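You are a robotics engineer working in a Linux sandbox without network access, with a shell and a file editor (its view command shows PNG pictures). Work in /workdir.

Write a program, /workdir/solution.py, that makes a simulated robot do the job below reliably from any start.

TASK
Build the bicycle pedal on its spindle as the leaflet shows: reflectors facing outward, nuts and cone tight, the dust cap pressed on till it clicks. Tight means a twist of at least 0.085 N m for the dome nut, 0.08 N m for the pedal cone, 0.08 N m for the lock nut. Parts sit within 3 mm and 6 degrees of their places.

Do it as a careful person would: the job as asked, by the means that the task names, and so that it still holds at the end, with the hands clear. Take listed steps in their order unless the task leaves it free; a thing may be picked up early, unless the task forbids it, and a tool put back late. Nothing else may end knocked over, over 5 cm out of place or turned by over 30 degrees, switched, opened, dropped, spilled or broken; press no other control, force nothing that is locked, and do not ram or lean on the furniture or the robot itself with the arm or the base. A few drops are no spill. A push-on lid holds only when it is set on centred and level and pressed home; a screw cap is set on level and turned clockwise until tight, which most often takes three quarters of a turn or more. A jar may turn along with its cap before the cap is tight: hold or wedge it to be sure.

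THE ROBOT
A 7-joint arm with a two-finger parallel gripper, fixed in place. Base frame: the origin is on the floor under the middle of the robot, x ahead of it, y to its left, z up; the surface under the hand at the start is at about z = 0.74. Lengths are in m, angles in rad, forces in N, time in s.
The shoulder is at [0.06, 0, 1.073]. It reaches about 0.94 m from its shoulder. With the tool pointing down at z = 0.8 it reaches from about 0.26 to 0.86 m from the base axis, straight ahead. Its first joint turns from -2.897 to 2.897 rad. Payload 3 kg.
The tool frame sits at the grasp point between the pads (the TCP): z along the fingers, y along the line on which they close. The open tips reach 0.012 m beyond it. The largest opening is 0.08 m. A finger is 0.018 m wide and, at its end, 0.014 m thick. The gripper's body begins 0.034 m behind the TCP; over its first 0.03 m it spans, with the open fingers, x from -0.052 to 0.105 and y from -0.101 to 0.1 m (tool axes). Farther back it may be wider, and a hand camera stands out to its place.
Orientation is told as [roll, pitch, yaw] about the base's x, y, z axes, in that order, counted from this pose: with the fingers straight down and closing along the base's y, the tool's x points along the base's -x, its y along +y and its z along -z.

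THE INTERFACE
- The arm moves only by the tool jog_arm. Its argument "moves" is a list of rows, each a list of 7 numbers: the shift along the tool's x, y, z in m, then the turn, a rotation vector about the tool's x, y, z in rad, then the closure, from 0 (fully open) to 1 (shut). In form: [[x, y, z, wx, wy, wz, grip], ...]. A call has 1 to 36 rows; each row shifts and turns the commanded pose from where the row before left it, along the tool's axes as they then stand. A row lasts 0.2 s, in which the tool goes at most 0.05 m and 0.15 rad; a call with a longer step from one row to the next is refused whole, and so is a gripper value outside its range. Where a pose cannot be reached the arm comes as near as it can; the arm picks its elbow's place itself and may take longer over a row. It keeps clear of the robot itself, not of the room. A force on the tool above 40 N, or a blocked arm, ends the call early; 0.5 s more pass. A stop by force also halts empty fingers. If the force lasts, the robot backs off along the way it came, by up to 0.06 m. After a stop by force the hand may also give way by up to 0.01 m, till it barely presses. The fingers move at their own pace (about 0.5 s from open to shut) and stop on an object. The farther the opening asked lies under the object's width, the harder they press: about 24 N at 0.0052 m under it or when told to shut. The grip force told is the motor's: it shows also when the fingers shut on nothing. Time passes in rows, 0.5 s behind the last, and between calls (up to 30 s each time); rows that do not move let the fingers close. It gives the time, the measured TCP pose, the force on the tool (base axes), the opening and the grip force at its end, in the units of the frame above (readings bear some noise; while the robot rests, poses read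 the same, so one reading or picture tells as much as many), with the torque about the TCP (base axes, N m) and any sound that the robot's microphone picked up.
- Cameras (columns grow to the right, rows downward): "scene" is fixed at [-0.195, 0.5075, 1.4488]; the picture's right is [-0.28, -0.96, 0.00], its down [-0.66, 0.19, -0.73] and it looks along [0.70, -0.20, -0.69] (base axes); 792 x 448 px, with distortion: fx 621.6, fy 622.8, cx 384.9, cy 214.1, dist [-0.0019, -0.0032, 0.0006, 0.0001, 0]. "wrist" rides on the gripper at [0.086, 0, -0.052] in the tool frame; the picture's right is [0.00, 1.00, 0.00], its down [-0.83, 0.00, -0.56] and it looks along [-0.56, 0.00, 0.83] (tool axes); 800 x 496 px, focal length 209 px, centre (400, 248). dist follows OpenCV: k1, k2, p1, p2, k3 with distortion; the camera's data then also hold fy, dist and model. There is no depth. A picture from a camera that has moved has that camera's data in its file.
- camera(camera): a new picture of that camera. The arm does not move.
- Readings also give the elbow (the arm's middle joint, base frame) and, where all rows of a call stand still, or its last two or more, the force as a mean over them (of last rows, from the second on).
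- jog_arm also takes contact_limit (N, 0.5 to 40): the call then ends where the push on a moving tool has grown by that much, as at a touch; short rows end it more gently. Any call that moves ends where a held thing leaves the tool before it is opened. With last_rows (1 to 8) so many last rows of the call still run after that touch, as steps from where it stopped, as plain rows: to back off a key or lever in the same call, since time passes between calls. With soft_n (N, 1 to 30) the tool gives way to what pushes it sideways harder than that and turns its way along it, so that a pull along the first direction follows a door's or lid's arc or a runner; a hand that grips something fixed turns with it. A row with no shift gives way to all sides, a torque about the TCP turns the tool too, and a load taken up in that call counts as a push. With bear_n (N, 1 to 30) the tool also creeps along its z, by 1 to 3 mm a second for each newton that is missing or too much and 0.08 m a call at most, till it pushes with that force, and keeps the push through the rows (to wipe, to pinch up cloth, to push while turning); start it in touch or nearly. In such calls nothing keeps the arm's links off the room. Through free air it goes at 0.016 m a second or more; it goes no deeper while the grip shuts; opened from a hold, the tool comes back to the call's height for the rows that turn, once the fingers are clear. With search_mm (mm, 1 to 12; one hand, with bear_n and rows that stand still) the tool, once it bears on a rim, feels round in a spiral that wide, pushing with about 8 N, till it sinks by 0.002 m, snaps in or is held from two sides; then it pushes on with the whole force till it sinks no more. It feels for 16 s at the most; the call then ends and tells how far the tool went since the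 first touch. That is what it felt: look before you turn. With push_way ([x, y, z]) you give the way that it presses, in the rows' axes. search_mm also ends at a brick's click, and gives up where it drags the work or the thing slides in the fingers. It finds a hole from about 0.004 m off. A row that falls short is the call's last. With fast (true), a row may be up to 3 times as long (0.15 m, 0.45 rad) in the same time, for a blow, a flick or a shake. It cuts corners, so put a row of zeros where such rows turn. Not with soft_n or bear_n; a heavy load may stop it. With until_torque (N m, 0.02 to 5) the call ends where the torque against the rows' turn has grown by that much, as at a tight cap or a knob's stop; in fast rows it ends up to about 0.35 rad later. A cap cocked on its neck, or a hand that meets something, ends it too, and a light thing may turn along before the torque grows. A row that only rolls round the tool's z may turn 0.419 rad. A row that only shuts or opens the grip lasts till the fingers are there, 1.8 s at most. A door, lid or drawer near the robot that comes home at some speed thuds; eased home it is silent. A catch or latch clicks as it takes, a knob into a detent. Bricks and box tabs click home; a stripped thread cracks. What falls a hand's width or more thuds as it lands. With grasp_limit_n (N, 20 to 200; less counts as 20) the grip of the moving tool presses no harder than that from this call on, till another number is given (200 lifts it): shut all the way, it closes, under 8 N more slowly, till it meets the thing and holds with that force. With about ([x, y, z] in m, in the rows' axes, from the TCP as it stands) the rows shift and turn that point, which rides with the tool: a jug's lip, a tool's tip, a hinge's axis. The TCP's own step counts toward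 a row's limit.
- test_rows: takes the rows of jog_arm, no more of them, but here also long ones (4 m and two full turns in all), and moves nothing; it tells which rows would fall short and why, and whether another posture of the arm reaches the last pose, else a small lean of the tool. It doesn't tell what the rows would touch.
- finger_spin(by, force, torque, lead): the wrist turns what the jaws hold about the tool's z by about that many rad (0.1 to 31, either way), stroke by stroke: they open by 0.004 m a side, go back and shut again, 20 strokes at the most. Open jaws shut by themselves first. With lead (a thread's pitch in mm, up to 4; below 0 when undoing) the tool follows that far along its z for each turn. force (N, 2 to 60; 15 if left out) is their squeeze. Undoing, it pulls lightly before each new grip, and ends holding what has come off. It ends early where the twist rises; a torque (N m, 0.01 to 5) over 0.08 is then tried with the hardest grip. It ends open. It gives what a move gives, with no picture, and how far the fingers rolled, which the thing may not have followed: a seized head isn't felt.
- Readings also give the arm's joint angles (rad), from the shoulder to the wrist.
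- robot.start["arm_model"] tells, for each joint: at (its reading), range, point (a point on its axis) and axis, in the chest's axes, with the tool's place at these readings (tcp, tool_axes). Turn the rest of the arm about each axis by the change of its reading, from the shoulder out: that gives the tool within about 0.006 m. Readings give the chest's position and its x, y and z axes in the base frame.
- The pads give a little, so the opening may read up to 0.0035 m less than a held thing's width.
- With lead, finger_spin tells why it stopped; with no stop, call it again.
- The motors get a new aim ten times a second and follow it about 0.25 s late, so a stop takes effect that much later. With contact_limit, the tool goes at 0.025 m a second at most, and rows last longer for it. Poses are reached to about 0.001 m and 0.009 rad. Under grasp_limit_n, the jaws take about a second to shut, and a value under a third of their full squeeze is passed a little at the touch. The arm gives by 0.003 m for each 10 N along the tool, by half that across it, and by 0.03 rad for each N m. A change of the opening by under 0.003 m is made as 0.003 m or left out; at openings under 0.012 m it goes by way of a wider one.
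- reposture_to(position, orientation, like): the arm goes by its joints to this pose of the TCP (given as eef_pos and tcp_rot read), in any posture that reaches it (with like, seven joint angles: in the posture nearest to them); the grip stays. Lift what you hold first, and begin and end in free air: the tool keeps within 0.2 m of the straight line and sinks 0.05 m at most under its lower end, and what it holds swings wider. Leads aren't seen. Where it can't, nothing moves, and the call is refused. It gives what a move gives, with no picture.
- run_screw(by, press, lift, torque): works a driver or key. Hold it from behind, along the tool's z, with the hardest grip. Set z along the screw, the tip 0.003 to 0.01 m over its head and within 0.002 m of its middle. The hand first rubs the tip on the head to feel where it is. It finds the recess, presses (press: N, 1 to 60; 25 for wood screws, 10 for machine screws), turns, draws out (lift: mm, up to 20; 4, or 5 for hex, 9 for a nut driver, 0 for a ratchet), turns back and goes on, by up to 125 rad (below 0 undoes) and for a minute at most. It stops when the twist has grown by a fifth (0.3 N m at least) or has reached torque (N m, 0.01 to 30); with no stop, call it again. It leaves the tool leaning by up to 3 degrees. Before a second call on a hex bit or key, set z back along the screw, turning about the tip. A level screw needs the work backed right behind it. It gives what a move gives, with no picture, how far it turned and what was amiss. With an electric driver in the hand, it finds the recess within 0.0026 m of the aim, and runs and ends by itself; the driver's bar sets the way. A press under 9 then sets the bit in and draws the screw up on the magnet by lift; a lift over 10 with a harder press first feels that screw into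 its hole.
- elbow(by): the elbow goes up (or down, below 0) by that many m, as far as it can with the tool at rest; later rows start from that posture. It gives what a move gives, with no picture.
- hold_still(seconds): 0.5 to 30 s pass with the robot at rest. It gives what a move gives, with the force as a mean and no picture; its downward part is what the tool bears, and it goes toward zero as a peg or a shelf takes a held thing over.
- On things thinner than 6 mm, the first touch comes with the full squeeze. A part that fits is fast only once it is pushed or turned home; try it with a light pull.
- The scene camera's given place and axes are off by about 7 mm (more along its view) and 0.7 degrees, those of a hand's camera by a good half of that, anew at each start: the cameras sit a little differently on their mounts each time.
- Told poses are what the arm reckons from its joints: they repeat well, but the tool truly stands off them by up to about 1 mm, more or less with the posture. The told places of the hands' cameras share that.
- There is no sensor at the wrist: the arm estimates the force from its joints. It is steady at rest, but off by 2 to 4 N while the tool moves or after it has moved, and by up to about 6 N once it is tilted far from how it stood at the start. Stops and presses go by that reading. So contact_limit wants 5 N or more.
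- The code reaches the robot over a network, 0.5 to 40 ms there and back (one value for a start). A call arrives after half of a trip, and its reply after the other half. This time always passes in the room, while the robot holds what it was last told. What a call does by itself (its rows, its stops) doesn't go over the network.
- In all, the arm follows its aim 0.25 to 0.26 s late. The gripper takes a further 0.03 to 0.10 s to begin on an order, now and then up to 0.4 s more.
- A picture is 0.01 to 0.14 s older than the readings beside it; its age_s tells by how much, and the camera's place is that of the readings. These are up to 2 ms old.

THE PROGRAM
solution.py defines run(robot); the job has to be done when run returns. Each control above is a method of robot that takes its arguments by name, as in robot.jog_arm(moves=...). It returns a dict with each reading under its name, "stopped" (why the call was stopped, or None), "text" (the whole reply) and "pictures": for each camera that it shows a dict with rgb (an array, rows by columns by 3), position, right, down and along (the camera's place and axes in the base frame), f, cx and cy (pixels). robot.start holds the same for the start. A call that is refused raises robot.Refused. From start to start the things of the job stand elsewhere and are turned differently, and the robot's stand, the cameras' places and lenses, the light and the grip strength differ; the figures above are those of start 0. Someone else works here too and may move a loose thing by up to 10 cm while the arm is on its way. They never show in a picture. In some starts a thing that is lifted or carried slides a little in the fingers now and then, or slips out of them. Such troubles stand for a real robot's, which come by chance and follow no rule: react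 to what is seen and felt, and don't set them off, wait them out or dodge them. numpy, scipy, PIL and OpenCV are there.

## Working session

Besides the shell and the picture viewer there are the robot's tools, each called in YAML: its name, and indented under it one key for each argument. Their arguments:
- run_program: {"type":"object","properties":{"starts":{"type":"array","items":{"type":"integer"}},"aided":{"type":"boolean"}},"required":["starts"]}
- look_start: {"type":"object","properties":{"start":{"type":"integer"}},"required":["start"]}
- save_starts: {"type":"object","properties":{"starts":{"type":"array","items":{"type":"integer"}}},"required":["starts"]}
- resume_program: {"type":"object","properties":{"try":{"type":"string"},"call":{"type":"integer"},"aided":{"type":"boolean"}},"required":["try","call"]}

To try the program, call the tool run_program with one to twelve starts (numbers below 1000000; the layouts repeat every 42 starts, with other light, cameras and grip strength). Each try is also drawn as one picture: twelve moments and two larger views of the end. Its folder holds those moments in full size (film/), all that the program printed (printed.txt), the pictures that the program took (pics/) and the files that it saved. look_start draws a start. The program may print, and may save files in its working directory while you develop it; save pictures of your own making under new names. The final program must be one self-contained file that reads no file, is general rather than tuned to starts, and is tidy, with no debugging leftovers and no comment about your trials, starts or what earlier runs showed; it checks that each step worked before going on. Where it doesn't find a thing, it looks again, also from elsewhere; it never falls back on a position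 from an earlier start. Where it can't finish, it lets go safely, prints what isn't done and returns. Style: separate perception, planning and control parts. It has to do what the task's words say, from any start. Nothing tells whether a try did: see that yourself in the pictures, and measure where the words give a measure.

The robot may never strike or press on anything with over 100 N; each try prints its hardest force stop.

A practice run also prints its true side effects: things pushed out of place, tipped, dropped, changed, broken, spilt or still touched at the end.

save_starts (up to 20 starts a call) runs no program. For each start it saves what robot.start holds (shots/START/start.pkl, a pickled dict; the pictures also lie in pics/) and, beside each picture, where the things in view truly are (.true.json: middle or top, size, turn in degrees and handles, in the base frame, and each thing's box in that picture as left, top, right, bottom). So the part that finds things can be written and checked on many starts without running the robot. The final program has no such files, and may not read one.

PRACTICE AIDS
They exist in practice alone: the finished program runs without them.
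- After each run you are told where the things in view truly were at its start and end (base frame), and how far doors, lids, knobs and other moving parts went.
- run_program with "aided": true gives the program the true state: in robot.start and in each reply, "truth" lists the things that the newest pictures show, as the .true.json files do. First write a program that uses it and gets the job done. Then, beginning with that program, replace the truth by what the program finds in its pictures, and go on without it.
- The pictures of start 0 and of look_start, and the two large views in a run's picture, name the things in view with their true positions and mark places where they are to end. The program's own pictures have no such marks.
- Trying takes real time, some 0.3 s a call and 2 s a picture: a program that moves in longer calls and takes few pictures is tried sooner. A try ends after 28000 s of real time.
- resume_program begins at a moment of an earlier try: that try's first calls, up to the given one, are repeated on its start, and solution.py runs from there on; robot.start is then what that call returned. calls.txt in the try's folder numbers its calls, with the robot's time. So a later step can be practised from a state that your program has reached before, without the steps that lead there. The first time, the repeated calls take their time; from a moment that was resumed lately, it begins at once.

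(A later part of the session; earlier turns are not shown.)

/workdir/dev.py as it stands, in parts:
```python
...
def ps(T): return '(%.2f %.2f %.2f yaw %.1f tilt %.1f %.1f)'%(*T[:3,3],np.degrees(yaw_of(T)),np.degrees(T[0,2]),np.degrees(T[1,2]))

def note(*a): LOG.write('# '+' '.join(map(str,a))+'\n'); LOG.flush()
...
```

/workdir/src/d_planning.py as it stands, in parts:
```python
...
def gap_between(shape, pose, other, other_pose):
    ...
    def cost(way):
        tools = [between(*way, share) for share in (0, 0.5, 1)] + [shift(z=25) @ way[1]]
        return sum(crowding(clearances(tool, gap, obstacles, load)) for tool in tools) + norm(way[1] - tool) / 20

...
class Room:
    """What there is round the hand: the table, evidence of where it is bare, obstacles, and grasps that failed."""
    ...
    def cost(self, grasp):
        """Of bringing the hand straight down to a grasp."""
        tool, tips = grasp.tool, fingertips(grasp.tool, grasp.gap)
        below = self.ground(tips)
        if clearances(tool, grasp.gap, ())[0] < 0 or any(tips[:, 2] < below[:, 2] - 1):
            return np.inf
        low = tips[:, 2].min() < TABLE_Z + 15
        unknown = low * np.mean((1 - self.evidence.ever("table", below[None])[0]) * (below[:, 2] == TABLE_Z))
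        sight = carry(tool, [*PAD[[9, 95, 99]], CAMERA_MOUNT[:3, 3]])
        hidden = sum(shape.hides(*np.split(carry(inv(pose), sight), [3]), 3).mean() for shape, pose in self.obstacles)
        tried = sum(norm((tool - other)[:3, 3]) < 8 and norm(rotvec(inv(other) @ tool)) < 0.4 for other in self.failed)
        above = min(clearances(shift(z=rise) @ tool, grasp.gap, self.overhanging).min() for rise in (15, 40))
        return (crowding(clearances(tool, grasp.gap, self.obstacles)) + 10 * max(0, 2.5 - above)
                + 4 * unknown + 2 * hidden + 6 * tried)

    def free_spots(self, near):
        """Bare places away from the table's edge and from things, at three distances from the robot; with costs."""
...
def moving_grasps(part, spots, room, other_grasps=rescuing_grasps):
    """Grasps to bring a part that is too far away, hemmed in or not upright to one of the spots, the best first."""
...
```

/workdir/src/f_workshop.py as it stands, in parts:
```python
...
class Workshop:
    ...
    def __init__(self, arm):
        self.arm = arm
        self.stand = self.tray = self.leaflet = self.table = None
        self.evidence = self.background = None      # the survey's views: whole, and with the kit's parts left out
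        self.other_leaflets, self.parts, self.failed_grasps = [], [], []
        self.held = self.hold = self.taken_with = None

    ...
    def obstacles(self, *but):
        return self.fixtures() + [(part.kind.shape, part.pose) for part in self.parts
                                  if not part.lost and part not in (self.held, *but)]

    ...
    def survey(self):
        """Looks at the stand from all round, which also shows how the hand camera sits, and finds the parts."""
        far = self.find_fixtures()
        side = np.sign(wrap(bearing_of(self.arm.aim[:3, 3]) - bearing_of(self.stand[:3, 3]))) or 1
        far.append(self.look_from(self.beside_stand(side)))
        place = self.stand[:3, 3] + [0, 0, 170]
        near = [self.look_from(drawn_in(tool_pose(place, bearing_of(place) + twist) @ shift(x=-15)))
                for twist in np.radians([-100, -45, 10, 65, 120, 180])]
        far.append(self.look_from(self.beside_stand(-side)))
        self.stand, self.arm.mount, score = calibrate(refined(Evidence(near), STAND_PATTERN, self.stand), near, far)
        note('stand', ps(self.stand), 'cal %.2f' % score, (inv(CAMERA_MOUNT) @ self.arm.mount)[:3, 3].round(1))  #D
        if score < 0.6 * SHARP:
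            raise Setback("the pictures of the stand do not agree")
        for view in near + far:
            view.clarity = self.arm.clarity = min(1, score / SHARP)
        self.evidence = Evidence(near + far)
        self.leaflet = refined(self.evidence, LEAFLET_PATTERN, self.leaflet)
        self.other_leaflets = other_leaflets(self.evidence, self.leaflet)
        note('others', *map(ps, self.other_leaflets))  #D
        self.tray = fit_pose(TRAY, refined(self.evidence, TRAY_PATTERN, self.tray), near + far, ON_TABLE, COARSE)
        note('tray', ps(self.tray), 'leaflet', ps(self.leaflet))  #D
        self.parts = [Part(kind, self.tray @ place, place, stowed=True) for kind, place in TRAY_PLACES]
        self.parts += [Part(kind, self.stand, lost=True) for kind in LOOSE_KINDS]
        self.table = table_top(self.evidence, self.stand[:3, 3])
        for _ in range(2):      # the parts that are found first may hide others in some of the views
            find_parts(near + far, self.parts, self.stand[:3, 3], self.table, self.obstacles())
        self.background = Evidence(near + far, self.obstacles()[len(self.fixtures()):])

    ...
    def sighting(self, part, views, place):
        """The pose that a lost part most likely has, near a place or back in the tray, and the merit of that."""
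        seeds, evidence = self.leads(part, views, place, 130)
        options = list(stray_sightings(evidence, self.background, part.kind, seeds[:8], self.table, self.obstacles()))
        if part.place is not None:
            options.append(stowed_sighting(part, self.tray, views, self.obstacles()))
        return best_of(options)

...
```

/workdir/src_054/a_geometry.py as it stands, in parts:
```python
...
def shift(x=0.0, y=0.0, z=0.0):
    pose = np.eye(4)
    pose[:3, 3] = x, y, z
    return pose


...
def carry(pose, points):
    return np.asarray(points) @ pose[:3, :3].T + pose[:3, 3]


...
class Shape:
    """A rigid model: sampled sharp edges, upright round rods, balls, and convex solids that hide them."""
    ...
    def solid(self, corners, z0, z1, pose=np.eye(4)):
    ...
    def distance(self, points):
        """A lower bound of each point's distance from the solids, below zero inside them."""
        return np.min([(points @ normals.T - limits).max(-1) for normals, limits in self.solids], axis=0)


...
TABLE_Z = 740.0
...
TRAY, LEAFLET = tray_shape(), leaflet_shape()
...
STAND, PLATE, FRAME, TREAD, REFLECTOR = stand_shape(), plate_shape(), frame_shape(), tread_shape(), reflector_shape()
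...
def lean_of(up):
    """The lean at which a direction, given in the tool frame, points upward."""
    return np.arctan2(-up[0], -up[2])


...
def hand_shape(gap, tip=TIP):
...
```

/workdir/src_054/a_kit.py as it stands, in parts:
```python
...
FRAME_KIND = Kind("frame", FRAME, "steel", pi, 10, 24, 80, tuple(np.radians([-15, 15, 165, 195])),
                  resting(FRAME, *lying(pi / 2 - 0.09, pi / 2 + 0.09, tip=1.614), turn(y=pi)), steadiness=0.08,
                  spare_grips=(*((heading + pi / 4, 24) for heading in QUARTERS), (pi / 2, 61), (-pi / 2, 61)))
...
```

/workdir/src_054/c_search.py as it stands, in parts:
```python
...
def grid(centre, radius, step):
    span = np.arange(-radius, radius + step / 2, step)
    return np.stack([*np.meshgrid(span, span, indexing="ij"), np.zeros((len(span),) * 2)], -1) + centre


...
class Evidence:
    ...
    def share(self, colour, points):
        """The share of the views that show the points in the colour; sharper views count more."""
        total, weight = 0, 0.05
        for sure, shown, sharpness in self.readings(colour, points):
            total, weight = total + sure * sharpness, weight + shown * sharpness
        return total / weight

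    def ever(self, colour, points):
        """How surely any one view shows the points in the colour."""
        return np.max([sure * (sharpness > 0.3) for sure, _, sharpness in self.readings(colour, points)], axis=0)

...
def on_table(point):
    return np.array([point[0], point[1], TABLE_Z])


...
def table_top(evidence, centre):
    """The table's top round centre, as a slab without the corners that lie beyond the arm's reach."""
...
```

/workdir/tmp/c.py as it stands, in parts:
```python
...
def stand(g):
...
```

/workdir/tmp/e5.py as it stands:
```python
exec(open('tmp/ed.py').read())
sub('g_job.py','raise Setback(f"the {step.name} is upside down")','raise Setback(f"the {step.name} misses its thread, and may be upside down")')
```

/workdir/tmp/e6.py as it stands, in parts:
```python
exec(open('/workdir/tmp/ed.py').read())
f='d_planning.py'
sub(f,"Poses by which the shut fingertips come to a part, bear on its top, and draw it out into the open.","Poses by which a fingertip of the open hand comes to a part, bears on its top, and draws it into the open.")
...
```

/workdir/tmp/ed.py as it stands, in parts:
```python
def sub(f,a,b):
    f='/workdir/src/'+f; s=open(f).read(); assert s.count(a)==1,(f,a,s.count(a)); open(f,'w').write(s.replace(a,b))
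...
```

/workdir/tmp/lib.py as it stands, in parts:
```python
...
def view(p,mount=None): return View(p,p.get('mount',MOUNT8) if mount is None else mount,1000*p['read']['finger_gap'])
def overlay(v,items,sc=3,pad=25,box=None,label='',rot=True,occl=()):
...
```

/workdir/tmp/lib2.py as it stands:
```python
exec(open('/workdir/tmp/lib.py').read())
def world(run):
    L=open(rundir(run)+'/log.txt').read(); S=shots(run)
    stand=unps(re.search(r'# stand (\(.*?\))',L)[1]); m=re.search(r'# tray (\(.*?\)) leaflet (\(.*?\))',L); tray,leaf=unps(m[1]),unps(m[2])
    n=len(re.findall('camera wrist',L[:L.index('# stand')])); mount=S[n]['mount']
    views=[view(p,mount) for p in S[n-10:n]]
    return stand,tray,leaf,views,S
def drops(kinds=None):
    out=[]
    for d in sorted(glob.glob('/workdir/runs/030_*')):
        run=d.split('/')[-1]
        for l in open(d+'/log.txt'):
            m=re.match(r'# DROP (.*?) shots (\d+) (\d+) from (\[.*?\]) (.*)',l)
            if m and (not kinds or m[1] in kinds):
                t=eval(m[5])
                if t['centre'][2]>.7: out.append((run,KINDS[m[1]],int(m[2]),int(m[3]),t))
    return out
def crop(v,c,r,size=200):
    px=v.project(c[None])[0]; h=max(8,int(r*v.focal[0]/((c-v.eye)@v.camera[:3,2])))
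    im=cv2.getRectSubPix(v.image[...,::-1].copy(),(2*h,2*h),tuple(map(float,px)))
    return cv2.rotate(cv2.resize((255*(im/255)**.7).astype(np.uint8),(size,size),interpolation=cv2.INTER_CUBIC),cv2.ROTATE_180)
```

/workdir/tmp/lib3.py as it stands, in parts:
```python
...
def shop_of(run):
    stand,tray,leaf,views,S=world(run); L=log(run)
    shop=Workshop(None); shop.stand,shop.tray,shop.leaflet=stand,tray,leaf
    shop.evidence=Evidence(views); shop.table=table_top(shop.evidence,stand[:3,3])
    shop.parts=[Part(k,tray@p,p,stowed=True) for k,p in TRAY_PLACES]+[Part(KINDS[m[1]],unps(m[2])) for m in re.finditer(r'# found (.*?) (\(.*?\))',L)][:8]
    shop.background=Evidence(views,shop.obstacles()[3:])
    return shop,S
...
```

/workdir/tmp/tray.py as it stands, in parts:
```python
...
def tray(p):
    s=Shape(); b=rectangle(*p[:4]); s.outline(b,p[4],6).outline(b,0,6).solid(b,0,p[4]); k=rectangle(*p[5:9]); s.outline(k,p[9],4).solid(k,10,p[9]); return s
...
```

```bash
cd /workdir && sed -n 1,260p src/c_search.py
```

```text
TABLE_RGB = np.array([101, 130, 110], np.float32)
SOFTNESS = (0.05, 0.05, 0.12)
# Ranges of redness, yellowness and brightness, in a picture that is balanced on the green of the table.
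COLOURS = {
    "table": [((-0.34, -0.14), (0.07, 0.27), (0.4, 1.7))],
    "steel": [((-0.11, 0.07), (-0.07, 0.11), (0.76, 9))],
    "black": [((-0.25, 0.15), (-0.07, 0.25), (-1, 0.38)), ((-0.11, 0.08), (-0.06, 0.11), (-1, 0.8))],
    "dark steel": [((-0.25, 0.15), (-0.07, 0.25), (-1, 0.42)), ((-0.11, 0.08), (-0.08, 0.11), (-1, 1.1))],
    "blue": [((-0.2, -0.03), (-0.28, -0.06), (0.2, 0.9))],
    "wood": [((0.13, 0.37), (0.16, 0.44), (0.35, 1.7))],
    "brass": [((-0.08, 0.33), (0.4, 1.0), (0.2, 9))],
    "speckled": [((-0.06, 0.22), (0.03, 0.6), (0.5, 9))],
    "orange": [((0.38, 1.5), (0.3, 1.2), (0.2, 9))],
}


def table_rgb(views):
    pixels = np.concatenate([view.image[::3, ::3].reshape(-1, 3) for view in views])
    red, green, blue = (pixels + np.float32(4)).T
    greenish = pixels[(green > 1.13 * red) & (green > 1.1 * blue)]
    return np.median(greenish, axis=0).astype(np.float32) if len(greenish) > 100 else TABLE_RGB


def specks(image):
    """How surely each pixel lies at a pale spot that is too small for a short line to fit into (0 to 1)."""
    blue, diagonal = blurred(image[..., 2], 0.7), np.eye(5, dtype=np.uint8)
    lines = np.ones((1, 7), np.uint8), np.ones((7, 1), np.uint8), diagonal, diagonal[::-1].copy()
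    plain = np.max([cv2.morphologyEx(blue, cv2.MORPH_OPEN, line) for line in lines], axis=0)
    return ((cv2.dilate((blue - plain) / (plain + 20), np.ones((3, 3))) - 0.05) / 0.07).clip(0, 1)


def colour_map(image, colour):
    """How surely each pixel of a balanced picture has that colour (0 to 1)."""
    most = 1
    if colour == "speckled":    # the balls and the cage of a race blend to the colour of wood, which has no specks
        image, most = blurred(image, 1.2), specks(image)
    red, green, blue = cv2.split(image)
    level = (red + green + blue) / 3
    features = (red - green) / (level + 12), (green - blue) / (level + 12), level / float(TABLE_RGB.mean())
    return np.max([np.min([np.minimum(value - low, high - value) / soft + 0.5
                           for value, (low, high), soft in zip(features, ranges, SOFTNESS)], axis=0)
                   for ranges in COLOURS[colour]], axis=0).clip(0, most)


def grid(centre, radius, step):
    span = np.arange(-radius, radius + step / 2, step)
    return np.stack([*np.meshgrid(span, span, indexing="ij"), np.zeros((len(span),) * 2)], -1) + centre


def blurred(level, spread):
    return cv2.GaussianBlur(level, (0, 0), spread)


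def peaks(points, level, least):
    found = (level == cv2.dilate(level, np.ones((7, 7)))) & (level > least)
    return points[found][np.argsort(-level[found])]


class Evidence:
    """Views that are asked together which colour a point in the room has. Screens are left out of them."""

    def __init__(self, views, screens=()):
        self.views = views
        self.clear = [1 - view.silhouettes(screens) for view in views]
        self.gains = {mounted: TABLE_RGB / table_rgb([view for view in views if bool(view.hand) == mounted])
                      for mounted in {bool(view.hand) for view in views}}
        self.maps = {}

    def readings(self, colour, points):
        """For each view, how surely a table of points has the colour, and how well the view shows them."""
        if colour not in self.maps:
            maps = (colour_map(view.image * self.gains[bool(view.hand)], colour) for view in self.views)
            self.maps[colour] = [np.dstack([255 * sure * clear, 255 * clear]).astype(np.uint8)
                                 for sure, clear in zip(maps, self.clear)]
        points = points.astype(np.float32)
        for view, layers in zip(self.views, self.maps[colour]):
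            local = cv2.transform(points, inv(view.camera)[:3])
            depth = local[..., 2].clip(min=1)
            columns, rows = (local[..., i] / depth * float(view.focal[i]) + float(view.centre[i]) for i in (0, 1))
            sure, shown = cv2.split(cv2.remap(layers, columns, rows, cv2.INTER_LINEAR) / np.float32(255))
            yield sure, shown, float(view.focal[0]) / depth.clip(min=150)

    def share(self, colour, points):
        """The share of the views that show the points in the colour; sharper views count more."""
        total, weight = 0, 0.05
        for sure, shown, sharpness in self.readings(colour, points):
            total, weight = total + sure * sharpness, weight + shown * sharpness
        return total / weight

    def ever(self, colour, points):
        """How surely any one view shows the points in the colour."""
        return np.max([sure * (sharpness > 0.3) for sure, _, sharpness in self.readings(colour, points)], axis=0)

    def patches(self, colour, points, least):
        """Those points of a grid where a patch some four steps wide has the colour, the surest first."""
        return peaks(points, blurred(self.share(colour, points) ** 2, 1.2), least)

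    def match(self, pattern, poses):
        """How well a pattern of (points, colour, weight) fits at each of the poses."""
        return sum(weight * (self.share(colour, points @ poses[:, :3, :3].swapaxes(1, 2) + poses[:, None, :3, 3])
                             ** 2).mean(1) for points, colour, weight in pattern)

    def search(self, pattern, centre, radius, yaws, rounds=3):
        """The best upright pose of a pattern near centre, and its match."""
        yaws, step = np.array(yaws, float), radius / 3
        spread = np.ptp(yaws) / max(len(yaws) - 1, 1)
        for _ in range(rounds):
            places = grid(centre, radius, step).reshape(-1, 3)
            poses = np.repeat([turn(z=yaw) for yaw in yaws], len(places), axis=0)
            poses[:, :3, 3] = np.tile(places, (len(yaws), 1))
            scores = self.match(pattern, poses)
            best = poses[scores.argmax()]
            centre, radius, step, spread = best[:3, 3], step, step / 2, spread / 2
            yaws = np.unique(yaw_of(best) + spread * np.arange(-2, 3))
        return best, scores.max()

    def tumble(self, pattern, pose, count=240):
        """The best pose of a pattern near a given one, however it may lean, and its match."""
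        random, poses, middle = np.random.default_rng(0), pose[None], pattern[0][0].mean(0)
        for spread in 0.75 ** np.arange(9):
            steps = np.tile(np.eye(4), (count, 1, 1))
            steps[:, :3, :3] = Rotation.from_rotvec(random.normal(0, 0.3 * spread, (count, 3))).as_matrix()
            steps[:, :3, 3] = middle - steps[:, :3, :3] @ middle + random.normal(0, 6 * spread, (count, 3))
            poses = np.r_[poses, np.resize(poses, steps.shape) @ steps]
            scores = self.match(pattern, poses)
            poses = poses[np.argsort(-scores)[:12]]
        return poses[0], scores.max()


def probes(shape, pose, near, far, count=70, tops_only=False):
    """Points over the ground whose distance from a shape lies in a range; inside, it is below zero."""
    corners = carry(pose, shape.skeleton)
    low, high = corners.min(0) - max(far, 0), corners.max(0) + max(far, 0)
    points = np.random.default_rng(0).uniform(np.r_[low[:2], max(low[2], 0)], high, (40000, 3))
    distances = shape.distance(carry(inv(pose), points))
    points = points[(distances > near) & (distances < far)]
    if tops_only:
        points = points[shape.distance(carry(inv(pose), points + [0, 0, 2.5])) > 0]
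    return points[:count]


def rim(corners, margin, z=0.0, count=12):
    """Points round a rectangle, a margin outside it."""
    corners = corners + margin * np.sign(corners - corners.mean(0))
    points = np.concatenate([np.linspace(a, b, count, endpoint=False) for a, b in zip(corners, np.roll(corners, 1, 0))])
    return np.c_[points, np.full(len(points), z)]


def stand_pattern():
    return [(probes(STAND, np.eye(4), -2, -0.5, tops_only=True), "blue", 0.5), (rim(STAND_BASE, -5, 7), "blue", 0.5),
            (rim(STAND_BASE, 8), "blue", -1.0), (rim(STAND_BASE, 12), "table", 0.3)]


def tray_pattern():
    pattern = [(rim(TRAY_BOARD, -7, 9.5), "wood", 0.7), (rim(TRAY_BOARD, 8), "wood", -0.7)]
    for kind, place in TRAY_PLACES[2:]:
        pattern.append((probes(kind.shape, place, -9, -0.5, 30), kind.colour, 0.3))
    return pattern


def leaflet_pattern():
    across, up = np.meshgrid(np.linspace(-202, 202, 16), [0.03, 0.2, 0.5, 0.8, 0.97])
    sheet = np.c_[across.ravel(), 165 * up.ravel(), 265 * up.ravel()]
    front = np.c_[across[0], np.full(16, -10), np.zeros(16)]
    sides = np.array([[222 * side, y, 0] for side in SIDES for y in (-10, 0, 10, 20)])
    return [(sheet, "steel", 0.3), (sheet[:16], "steel", 0.3), (sheet, "table", -1.0), (sheet[:16], "table", -0.5),
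            (front, "table", 0.4), (sides, "table", 0.3)]


STAND_PATTERN, TRAY_PATTERN, LEAFLET_PATTERN = stand_pattern(), tray_pattern(), leaflet_pattern()


def on_table(point):
    return np.array([point[0], point[1], TABLE_Z])


def is_ground(shape, pose):
    """Whether other things can come to rest on this one."""
    return shape in (STAND, TRAY, PLATE) and pose[2, 3] < TABLE_Z + 30


def on_ground(points, things):
    """The points, set down on the table or on whichever of the things is ground."""
    points, tops = points * [1, 1, 0], np.full(points.shape[:-1], TABLE_Z)
    for shape, pose in things:
        if is_ground(shape, pose):
            tops = np.maximum(tops, -shape.first_hit(carry(inv(pose), points), -pose[2, :3]))
    return points + tops.clip(max=TABLE_Z + 28.6)[..., None] * [0, 0, 1]


def table_top(evidence, centre):
    """The table's top round centre, as a slab without the corners that lie beyond the arm's reach."""
    points = grid(on_table(centre), 650, 10)
    green = (evidence.share("table", points) > 0.5) & (norm(points - on_table(SHOULDER), axis=-1) < 1000)
    labels = cv2.connectedComponents(cv2.morphologyEx(green.astype(np.uint8), cv2.MORPH_OPEN, np.ones((3, 3))))[1]
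    largest = points[labels == 1 + np.bincount(labels[labels > 0] - 1).argmax()]
    return Shape().solid(cv2.convexHull(largest[:, :2].astype(np.float32))[:, 0].astype(float), 0, 2 * TABLE_Z)


def find_work(evidence, centre, radius, least):
    """The poses of the pedal's tray, within a radius of centre and with at least that match, and of its stand."""
    seeds = evidence.patches("wood", grid(on_table(centre) + [0, 0, 10], radius, 20), 0.1)[:8]
    boards = [evidence.search(TRAY_PATTERN, on_table(seed), 75, ALL_ROUND, 4)[0] for seed in seeds]
    middle = shift(*TRAY_BOARD.mean(0))     # only the parts on it tell which way round the board lies
    ways = [board @ middle @ turn(z=angle) @ inv(middle) for board in boards for angle in QUARTERS]
    tray, match = best_of(evidence.search(TRAY_PATTERN, way[:3, 3], 24, yaw_of(way) + np.arange(-2, 3) * 0.06, 4)
                          for way in ways)
    if match < least:
        return None
    seeds = evidence.patches("blue", grid(on_table(tray[:3, 3]) + [0, 0, 12], 330, 12.5), 0.05)[:5]
    stand, match = best_of(evidence.search(STAND_PATTERN, on_table(seed), 30, ALL_ROUND[:12], 4) for seed in seeds)
    return (tray, stand) if match > 0.45 else None


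def refined(evidence, pattern, pose):
    return evidence.search(pattern, pose[:3, 3], 12, yaw_of(pose) + np.arange(-2, 3) * 0.04)[0]


def follow_tray(tray, views):
    """The tray's pose: as it was, unless the views bear out another one much better."""
    rough = Evidence(views).search(TRAY_PATTERN, tray[:3, 3], 120, yaw_of(tray) + np.arange(-4, 5) * 0.15, 5)[0]
    poses = [fit_pose(TRAY, guess, views, ON_TABLE, COARSE) for guess in (tray, rough)]
    pose, score = best_of((pose, agreement(TRAY, pose, views)) for pose in poses)
    return pose if score > max(0.3, agreement(TRAY, tray, views) + 0.15) else tray


def best_leaflet(evidence, seeds, yaws):
    rough = [evidence.search(LEAFLET_PATTERN, seed, 60, yaws, 1) for seed in seeds.reshape(-1, 3)]
    return best_of(evidence.search(LEAFLET_PATTERN, pose[:3, 3], 45, yaw_of(pose) + np.arange(-2, 3) * 0.08, 4)
                   for pose, _ in sorted(rough, key=lambda pair: -pair[1])[:3])


def find_leaflet(evidence, stand):
    """The leaflet stands behind the work and faces the robot."""
    yaws = bearing_of(stand[:3, 3]) - pi / 2 + np.arange(-9, 10) * pi / 18
    return best_leaflet(evidence, grid(stand[:3, 3], 280, 140), yaws)[0]


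def other_leaflets(evidence, leaflet):
    """The poses of other kits' leaflets that stand on the same table, to either side of the pedal's."""
    yaws = yaw_of(leaflet) + np.arange(-3, 4) * 0.15
    found = (best_leaflet(evidence, carry(leaflet, grid([660 * side, 0, 0], 210, 140)), yaws) for side in SIDES)
    return [pose for pose, match in found if match > 0.75]


def own_points(kind, pose):
    """Points that have a part's colour from wherever they are seen. Upright steel faces only mirror the table."""
    points = probes(kind.shape, pose, -99, -0.8, 400, tops_only=kind.colour == "steel")
    return points[norm(carry(inv(pose), points)[:, :2], axis=1) > kind.bore][:70]


@lru_cache
def part_pattern(kind, rest):
    pose = kind.rests[rest]
    around = probes(kind.shape, pose, 2, 5, 4000)
    beside = around[around[:, 2] < highest(kind.shape, pose)][:70]      # points over it would show its colour
    return [(own_points(kind, pose), kind.colour, 1.0), (beside, kind.colour, -1.0)]
```

```bash
cd /workdir && cat > tmp/q1.py <<'P'
exec(open('/workdir/tmp/lib3.py').read())
run='054_start1101'
shop,S=shop_of(run)
ims=[cv2.rotate(S[i]['rgb'][...,::-1].copy(),cv2.ROTATE_180) for i in (26,27,28,30)]
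# bare map
pts=grid(on_table(shop.stand[:3,3]),500,2)
ev=shop.evidence.ever('table',pts); sh=shop.evidence.share('table',pts); wood=shop.evidence.share('wood',pts+[0,0,10])
maps=[cv2.cvtColor((255*m[::-1,::-1]).astype(np.uint8),cv2.COLOR_GRAY2BGR)[:496] for m in (ev,sh,wood)]
cv2.imwrite('tmp/m1.png',np.vstack([np.hstack(ims[:2]),np.hstack(ims[2:]),np.pad(np.hstack(maps),((0,0),(0,1600-1503),(0,0)))]))
print(shop.stand[:3,3])
P
python3 tmp/q1.py
```

```text
[253.43 606.9  740.  ]
```

View /workdir/tmp/m1.png

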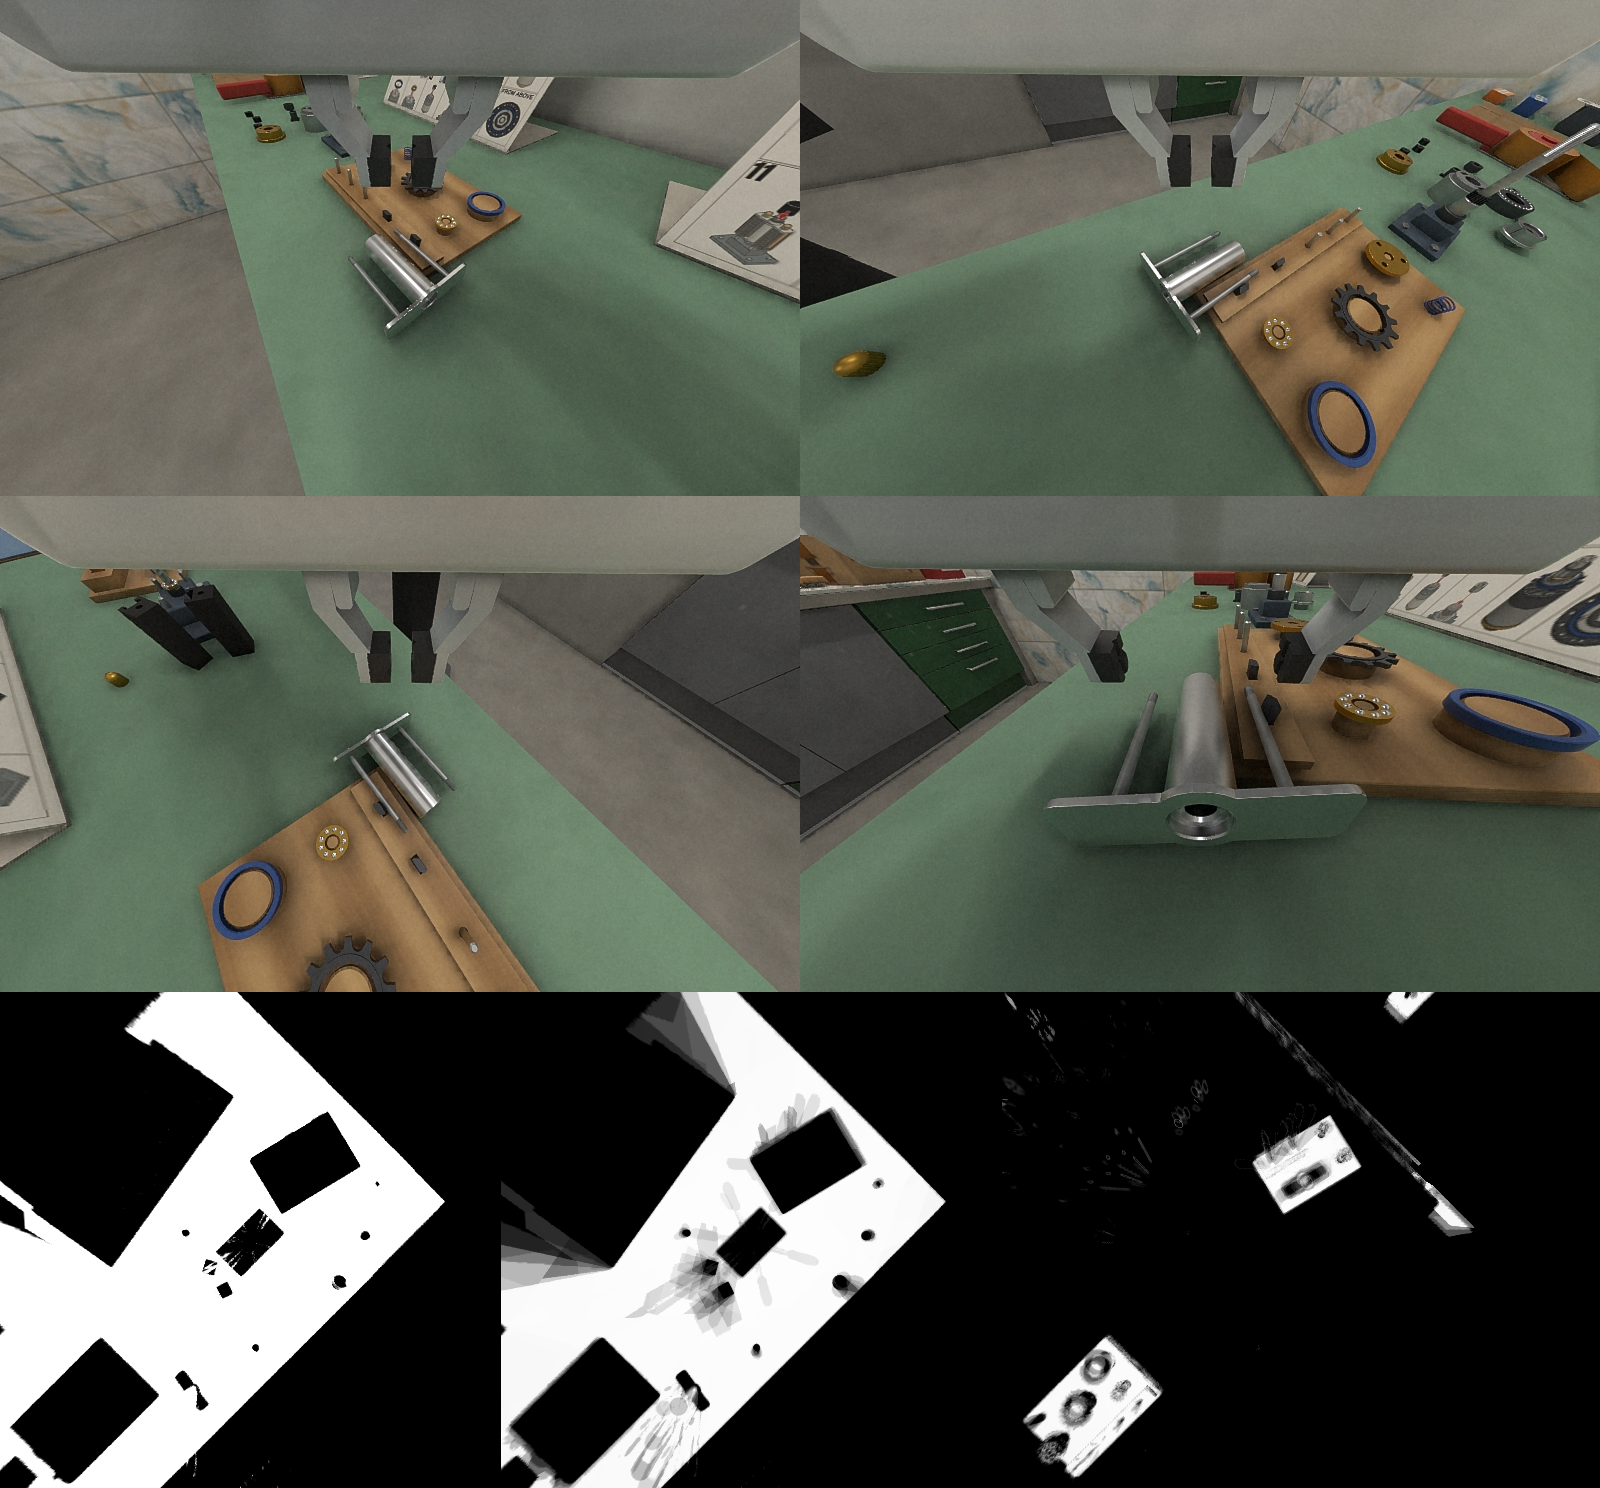

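```bash
cd /workdir && cat > tmp/q2.py <<'P'
exec(open('/workdir/tmp/lib3.py').read())
import time
run='054_start1101'
shop,S=shop_of(run)
part=[p for p in shop.parts if p.kind is FRAME_KIND][0]
views=[view(S[i]) for i in (26,27,28)]
part.lost=True
pose,merit=shop.sighting(part,views,np.array([-72,792,740.])); print(ps(pose),merit)
part.pose,part.lost=pose,False
room=shop.room(part); spots=room.free_spots(pose[:3,3])
ims=[]
for f in (rescuing_grasps,searched_grasps):
    t=time.time()
    for g in islice(moving_grasps(part,spots,room,f),3):
        print(f.__name__,g.tool[:3,3].round(),'w %.1f'%g.width,'lean %.0f'%np.degrees(lean_of(g.tool[2,:3])),'cost %.1f'%room.cost(g),'%.0fs'%(time.time()-t))
        ims.append(overlay(views[1],[(FRAME,pose),(hand_shape(round(g.gap)),g.tool)],sc=2,box=(250,100,550,350)))
cv2.imwrite('tmp/m1.png',np.vstack([np.hstack((ims+[ims[0]*0]*6)[i:i+3]) for i in (0,3)]))
P
cat > tmp/e1.py <<'P'
exec(open('tmp/ed.py').read())
sub('d_planning.py','''        low = tips[:, 2].min() < TABLE_Z + 15
        unknown = low * np.mean((1 - self.evidence.ever("table", below[None])[0]) * (below[:, 2] == TABLE_Z))
''','''        low = (tips[:, 2].min() < TABLE_Z + 15 + 8 * bool(self.failed)) * (below[:, 2] == TABLE_Z)
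        unknown = np.mean(low * (1 - self.evidence.ever("table", below[None])[0]))
        other_tray = np.mean(low * (self.evidence.share("wood", below[None] + [0, 0, 10])[0] > 0.6))
''')
sub('d_planning.py','''                + 4 * unknown + 2 * hidden + 6 * tried)''','''                + (4 + 8 * len(self.failed)) * unknown + 40 * other_tray + 2 * hidden + 6 * tried)''')
P
python3 tmp/q2.py; python3 tmp/e1.py; python3 tmp/q2.py
```

```text
(-42.07 765.84 756.01 yaw -131.9 tilt -42.4 38.4) 1.222441502154477
rescuing_grasps [-93. 812. 756.] w 61.0 lean 15 cost 2.0 2s
rescuing_grasps [-93. 812. 756.] w 61.0 lean 20 cost 2.0 3s
rescuing_grasps [-90. 809. 756.] w 61.0 lean 15 cost 2.0 3s
searched_grasps [-56. 778. 759.] w 61.0 lean 1 cost 0.7 20s
searched_grasps [-55. 776. 762.] w 60.7 lean -2 cost 0.7 20s
searched_grasps [-56. 778. 761.] w 60.9 lean -3 cost 0.7 20s
(-42.07 765.84 756.01 yaw -131.9 tilt -42.4 38.4) 1.222441502154477
rescuing_grasps [-90. 809. 756.] w 61.0 lean 15 cost 17.6 1s
rescuing_grasps [-90. 809. 756.] w 61.0 lean 20 cost 17.6 2s
rescuing_grasps [-93. 812. 756.] w 61.0 lean 15 cost 19.8 3s
searched_grasps [-72. 736. 769.] w 3.0 lean -3 cost 0.0 20s
searched_grasps [-18. 796. 777.] w 3.0 lean -5 cost 0.0 20s
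searched_grasps [-17. 796. 778.] w 3.0 lean -5 cost 0.0 20s
```

View /workdir/tmp/m1.png

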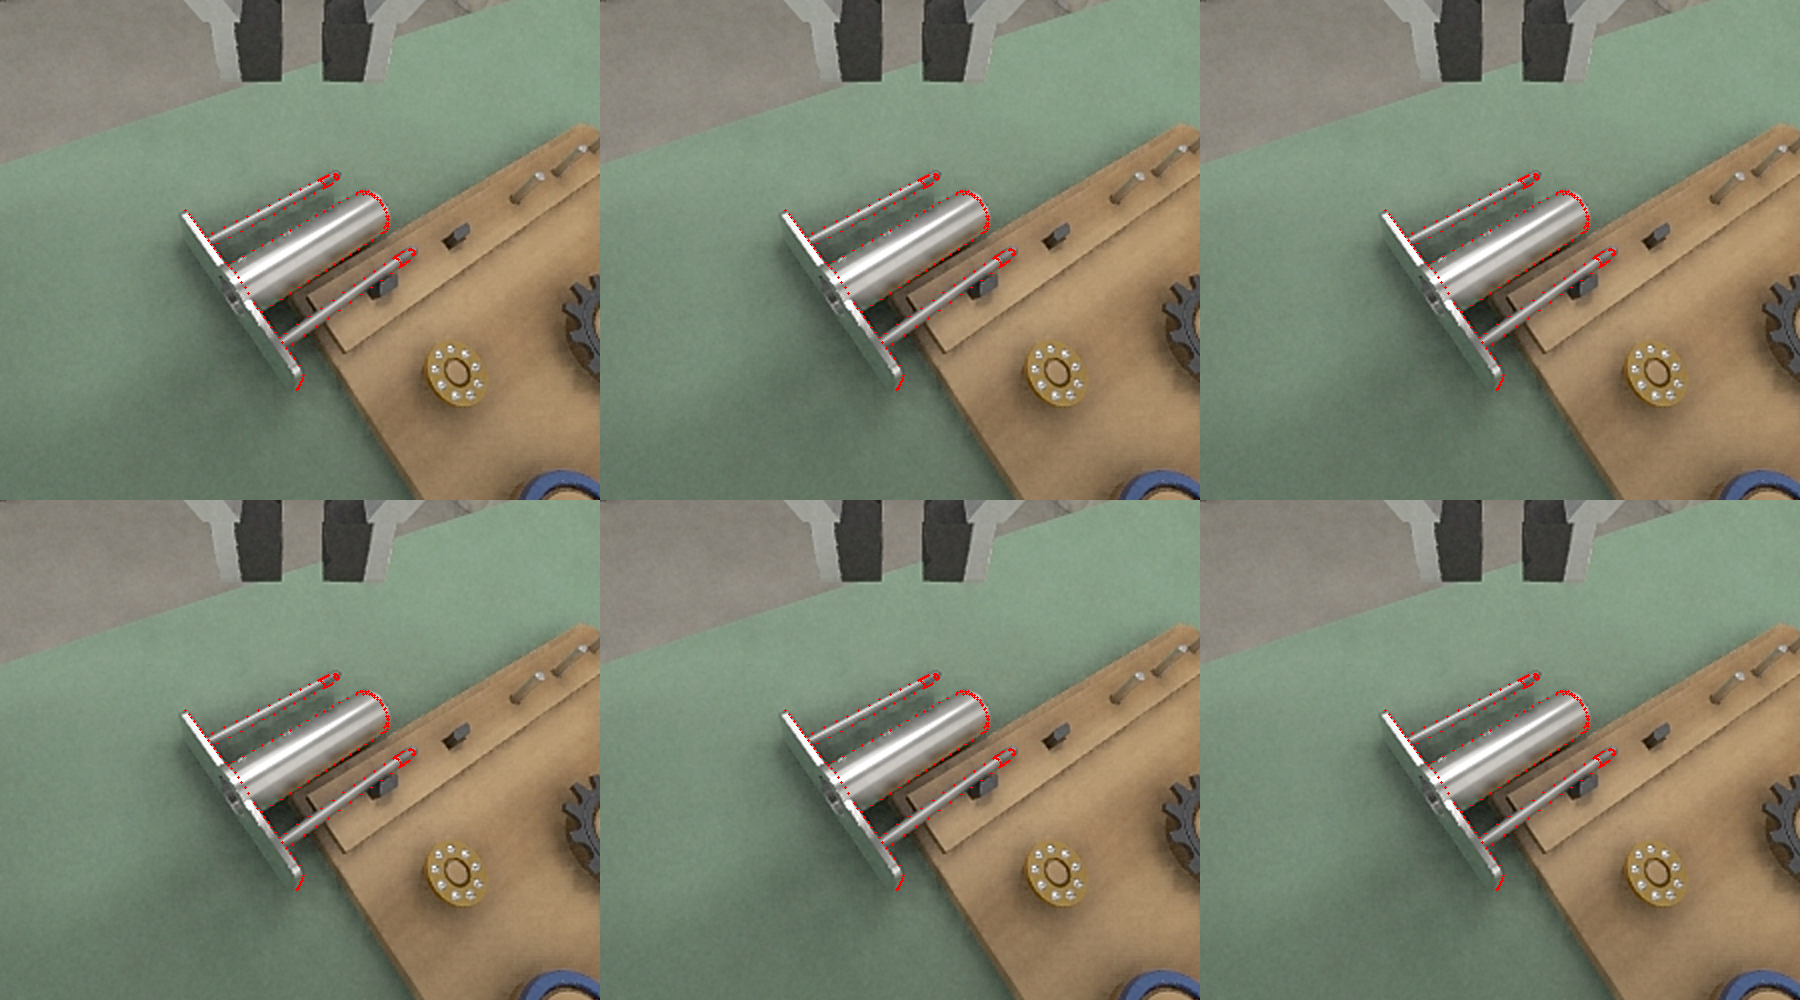

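```bash
cd /workdir && grep -n "^class Shape" -A95 src/a_geometry.py; grep -n "Room(" src/*.py; grep -n "room.obstacles\|self.obstacles\b" src/d_planning.py src/f_workshop.py | grep -v "self.obstacles(" | cut -c1-150
```

```text
75:class Shape:
76-    """A rigid model: sampled sharp edges, upright round rods, balls, and convex solids that hide them."""
77-
78-    def __init__(self):
79-        self.points, self.tangents, self.rods, self.balls, self.solids, self.corners = [], [], [], [], [], []
80-
81-    def line(self, start, end, count):
82-        start, end = np.array(start, float), np.array(end, float)
83-        self.points += [start + t * (end - start) for t in (np.arange(count) + 1) / (count + 1)]
84-        self.tangents += [(end - start) / norm(end - start)] * count
85-        return self
86-
87-    def arc(self, radius, z, angles, x=0.0, y=0.0):
88-        self.points += [[x + radius * np.cos(a), y + radius * np.sin(a), z] for a in angles]
89-        self.tangents += [[-np.sin(a), np.cos(a), 0] for a in angles]
90-        return self
91-
92-    def ring(self, radius, z, count, x=0.0, y=0.0):
93-        return self.arc(radius, z, np.arange(count) * 2 * pi / count, x, y)
94-
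95-    def outline(self, corners, z, spacing):
96-        for a, b in zip(corners, np.roll(corners, -1, 0)):
97-            self.line([*a, z], [*b, z], max(2, round(norm(b - a) / spacing)))
98-        return self
99-
100-    def solid(self, corners, z0, z1, pose=np.eye(4)):
101-        sides = np.roll(corners, -1, 0) - corners
102-        normals = np.c_[sides[:, 1], -sides[:, 0]] / norm(sides, axis=1)[:, None]
103-        limits = np.r_[(normals * corners).sum(1), z1, -z0]
104-        normals = np.r_[np.c_[normals, np.zeros(len(normals))], [[0, 0, 1], [0, 0, -1]]] @ pose[:3, :3].T
105-        self.solids.append((normals, limits + normals @ pose[:3, 3]))
106-        self.corners.append(carry(pose, [[*corner, z] for z in (z0, z1) for corner in corners]))
107-        return self
108-
109-    def uprights(self, corners, z0, z1, count):
110-        for corner in corners:
111-            self.line([*corner, z0], [*corner, z1], count)
112-        return self
113-
114-    def rod(self, radius, z0, z1, count, x=0.0, y=0.0):
115-        self.rods.append((x, y, radius, np.linspace(z0, z1, count + 2)[1:-1]))
116-        return self.solid(polygon(radius, 16, x, y), z0, z1)
117-
118-    def ball(self, radius, z):
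119-        self.balls.append((radius, np.array([0, 0, z])))
120-        return self
121-
122-    @cached_property
123-    def wireframes(self):
124-        """For each solid, points all along its edges."""
125-        frames = []
126-        for corners in self.corners:
127-            low, high = np.split(corners, 2)
128-            ends = zip(np.r_[low, high, low], np.r_[np.roll(low, 1, 0), np.roll(high, 1, 0), high])
129-            frames.append(np.concatenate([np.linspace(a, b, 2 + int(norm(b - a) / 10)) for a, b in ends]))
130-        return frames
131-
132-    @cached_property
133-    def skeleton(self):
134-        points = np.concatenate(self.wireframes)
135-        return points[np.unique(np.round(points / 3), axis=0, return_index=True)[1]]
136-
137-    @cached_property
138-    def middle(self):
139-        return (self.skeleton.min(0) + self.skeleton.max(0)) / 2
140-
141-    @cached_property
142-    def radius(self):
143-        return norm(self.skeleton - self.middle, axis=1).max()
144-
145-    def edges(self, eye):
146-        """Points and tangents of all edges, with the outlines of rods and balls as seen from eye."""
147-        points, tangents = [np.reshape(self.points, (-1, 3))], [np.reshape(self.tangents, (-1, 3))]
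148-        for x, y, radius, heights in self.rods:
149-            way = eye[:2] - [x, y]
150-            half = np.arccos(min(1, radius / norm(way)))
151-            for angle in np.arctan2(way[1], way[0]) + np.array([-half, half]):
152-                foot = [x + radius * np.cos(angle), y + radius * np.sin(angle), 0]
153-                points.append(foot + np.outer(heights, [0, 0, 1]))
154-                tangents.append(np.tile([0, 0, 1.0], (len(heights), 1)))
155-        for radius, centre in self.balls:
156-            way, *across = np.linalg.svd([eye - centre])[2]
157-            spokes = polygon(1, 32) @ across
158-            points.append(centre + radius * spokes)
159-            tangents.append(np.cross(way, spokes))
160-        return np.concatenate(points), np.concatenate(tangents)
161-
162-    def chords(self, points, way, grow=0.0):
163-        """For each solid: after how many times way the points enter it, and after how many they leave it."""
164-        for normals, limits in self.solids:
165-            outside, rate = points @ normals.T - limits - grow, way @ normals.T
166-            crossing = -outside / np.where(rate == 0, 1e-12, rate)
167-            yield np.where(rate < 0, crossing, -np.inf).max(-1), np.where(rate >= 0, crossing, np.inf).min(-1)
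168-
169-    def hides(self, points, eye, grow=-0.25):
170-        chords = self.chords(points, eye - points, grow)
src/f_workshop.py:34:        return Room(self.table, self.evidence, self.obstacles(*but), self.failed_grasps)
src/f_workshop.py:413:            room = Room(self.table, self.evidence, [*self.fixtures(), (WHOLE_PEDAL, self.stand)])
src/d_planning.py:223:        self.table, self.evidence, self.obstacles, self.failed = table, evidence, obstacles, failed
src/d_planning.py:227:        return on_ground(points, self.obstacles)
src/d_planning.py:239:        hidden = sum(shape.hides(*np.split(carry(inv(pose), sight), [3]), 3).mean() for shape, pose in self.obstacles)
src/d_planning.py:242:        return (crowding(clearances(tool, grasp.gap, self.obstacles)) + 10 * max(0, 2.5 - above)
src/d_planning.py:250:                          - shape.distance(carry(inv(pose), points + [0, 0, 5])) for shape, pose in self.obstacles], 0)
src/d_planning.py:406:        cost = max(crowding(clearances(shift(*share * way) @ stroke[0], 24, room.obstacles, [(TREAD, hold)]), 10)
src/d_planning.py:409:        free = cost < 3 and all(gap_between(shape, pushed.pose, *thing) > 25 for thing in room.obstacles)
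src/d_planning.py:431:        return min(gap_between(shape, shift(*way) @ part.pose, *thing) for thing in room.obstacles)
src/d_planning.py:434:        return max(crowding(clearances(between(*ends, share), OPEN, room.obstacles)) for share in (0.2, 0.5, 1))
src/f_workshop.py:288:            way = route(start, drawn_in(shift(z=15) @ tool, 4), width, room.obstacles, [(part.kind.shape, hold)])
```

```bash
cd /workdir && cat > tmp/e1.py <<'P'
exec(open('tmp/ed.py').read())
sub('d_planning.py','''        low = (tips[:, 2].min() < TABLE_Z + 15 + 8 * bool(self.failed)) * (below[:, 2] == TABLE_Z)
        unknown = np.mean(low * (1 - self.evidence.ever("table", below[None])[0]))
        other_tray = np.mean(low * (self.evidence.share("wood", below[None] + [0, 0, 10])[0] > 0.6))
''','''        low = tips[:, 2].min() < TABLE_Z + 15
        unknown = low * np.mean((1 - self.evidence.ever("table", below[None])[0]) * (below[:, 2] == TABLE_Z))
''')
sub('d_planning.py','''(4 + 8 * len(self.failed)) * unknown + 40 * other_tray + 2''','''(4 + 8 * len(self.failed)) * unknown + 2''')
sub('c_search.py','''def own_points(kind, pose):''','''def other_trays(evidence, table, tray):
    """The trays of other kits on the same table, as slabs that take in what lies on them."""
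    points = grid(tray[:3, 3] + [0, 0, 10], 900, 5)
    wood = ((evidence.share("wood", points) > 0.6) & (table.distance(points) < -10)
            & (norm(points - carry(tray, TRAY.middle), axis=-1) > TRAY.radius + 130))
    for outline in cv2.findContours(wood.astype(np.uint8), cv2.RETR_EXTERNAL, cv2.CHAIN_APPROX_SIMPLE)[0]:
        if cv2.contourArea(outline) > 150:
            edge = points[outline[:, 0, 1], outline[:, 0, 0], :2].astype(np.float32)
            corners = cv2.convexHull(cv2.boxPoints(cv2.minAreaRect(edge)))[:, 0].astype(float)
            yield Shape().solid(corners, 0, 17), shift(z=TABLE_Z)


def own_points(kind, pose):''')
sub('f_workshop.py','''        self.other_leaflets, self.parts, self.failed_grasps = [], [], []''','''        self.other_leaflets, self.other_trays, self.parts, self.failed_grasps = [], [], [], []''')
sub('f_workshop.py','''Room(self.table, self.evidence, self.obstacles(*but), self.failed_grasps)''','''Room(self.table, self.evidence, self.obstacles(*but) + self.other_trays, self.failed_grasps)''')
sub('f_workshop.py','''        self.table = table_top(self.evidence, self.stand[:3, 3])
''','''        self.table = table_top(self.evidence, self.stand[:3, 3])
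        self.other_trays = list(other_trays(self.evidence, self.table, self.tray))
        note('other trays', *(shape.corners[0][:4, :2].round().tolist() for shape, _ in self.other_trays))  #D
''')
P
python3 tmp/e1.py
sed -i 's/^    shop.parts=\[Part(k,tray@p/    shop.other_trays=list(other_trays(shop.evidence,shop.table,tray))\n&/' tmp/lib3.py
python3 tmp/q2.py
cat > tmp/q3.py <<'P'
exec(open('/workdir/tmp/lib3.py').read())
import time
ims=[]
runs=sorted(glob.glob('/workdir/runs/05[14]_*'))+sorted(glob.glob('/workdir/runs/050_*'))+sorted(glob.glob('/workdir/runs/056_*'))
for d in runs:
    run=d.split('/')[-1]
    try: shop,S=shop_of(run)
    except Exception as e: print(run,'skip'); continue
    t=time.time(); list(other_trays(shop.evidence,shop.table,shop.tray)); t=time.time()-t
    c=on_table(shop.stand[:3,3]); pts=grid(c,700,7)
    im=cv2.cvtColor((255*shop.evidence.ever('table',pts)).astype(np.uint8),cv2.COLOR_GRAY2BGR)
    for sh,P in shop.other_trays: cv2.polylines(im,[((sh.corners[0][:4,:2]-c[:2]+700)/7)[:,::-1].round().astype(np.int32)],True,(0,0,255),1)
    gaps=[min(gap_between(p.kind.shape,p.pose,*o) for p in shop.parts) for o in shop.other_trays]
    print(run,len(shop.other_trays),np.round(gaps),'%.2fs'%t); ims.append(im[::-1,::-1])
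ims+=[ims[0]*0]*(-len(ims)%8)
cv2.imwrite('tmp/m1.png',np.vstack([np.hstack(ims[i:i+8]) for i in range(0,len(ims),8)]))
P
python3 tmp/q3.py
```

```text
(-42.07 765.84 756.01 yaw -131.9 tilt -42.4 38.4) 1.222441502154477
searched_grasps [-63. 745. 772.] w 2.9 lean 7 cost 0.0 17s
searched_grasps [-66. 743. 770.] w 3.1 lean 9 cost 0.0 17s
searched_grasps [-70. 737. 771.] w 3.0 lean -2 cost 0.0 17s
051_start1068 1 [45.] 0.03s
051_start1069 1 [116.] 0.02s
051_start1070 1 [114.] 0.02s
051_start1071 1 [39.] 0.03s
051_start1072 1 [68.] 0.03s
051_start1073 1 [70.] 0.03s
051_start1074 1 [92.] 0.03s
051_start1075 1 [51.] 0.05s
051_start1076 1 [74.] 0.03s
051_start1077 1 [35.] 0.03s
051_start1078 1 [36.] 0.02s
051_start1079 1 [83.] 0.03s
054_start1092 1 [165.] 0.03s
054_start1093 1 [19.] 0.02s
054_start1094 1 [97.] 0.03s
054_start1095 1 [34.] 0.03s
054_start1096 1 [151.] 0.03s
054_start1097 skip
054_start1098 1 [44.] 0.03s
054_start1099 1 [123.] 0.04s
054_start1100 1 [94.] 0.04s
054_start1101 1 [36.] 0.03s
054_start1102 1 [83.] 0.02s
054_start1103 1 [90.] 0.04s
050_start1057 1 [123.] 0.04s
050_start1058 1 [97.] 0.04s
050_start1059 1 [36.] 0.04s
050_start1060 1 [83.] 0.02s
050_start1061 1 [90.] 0.04s
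050_start1062 1 [18.] 0.02s
050_start1063 1 [35.] 0.04s
050_start1064 1 [260.] 0.03s
050_start1065 1 [87.] 0.04s
050_start1066 1 [54.] 0.03s
050_start1067 1 [73.] 0.04s
056_start1071 1 [39.] 0.02s
056_start1097 skip
056_start2004 1 [49.] 0.04s
056_start2013 1 [58.] 0.02s
056_start81 1 [59.] 0.02s
056_start99 1 [86.] 0.04s
```

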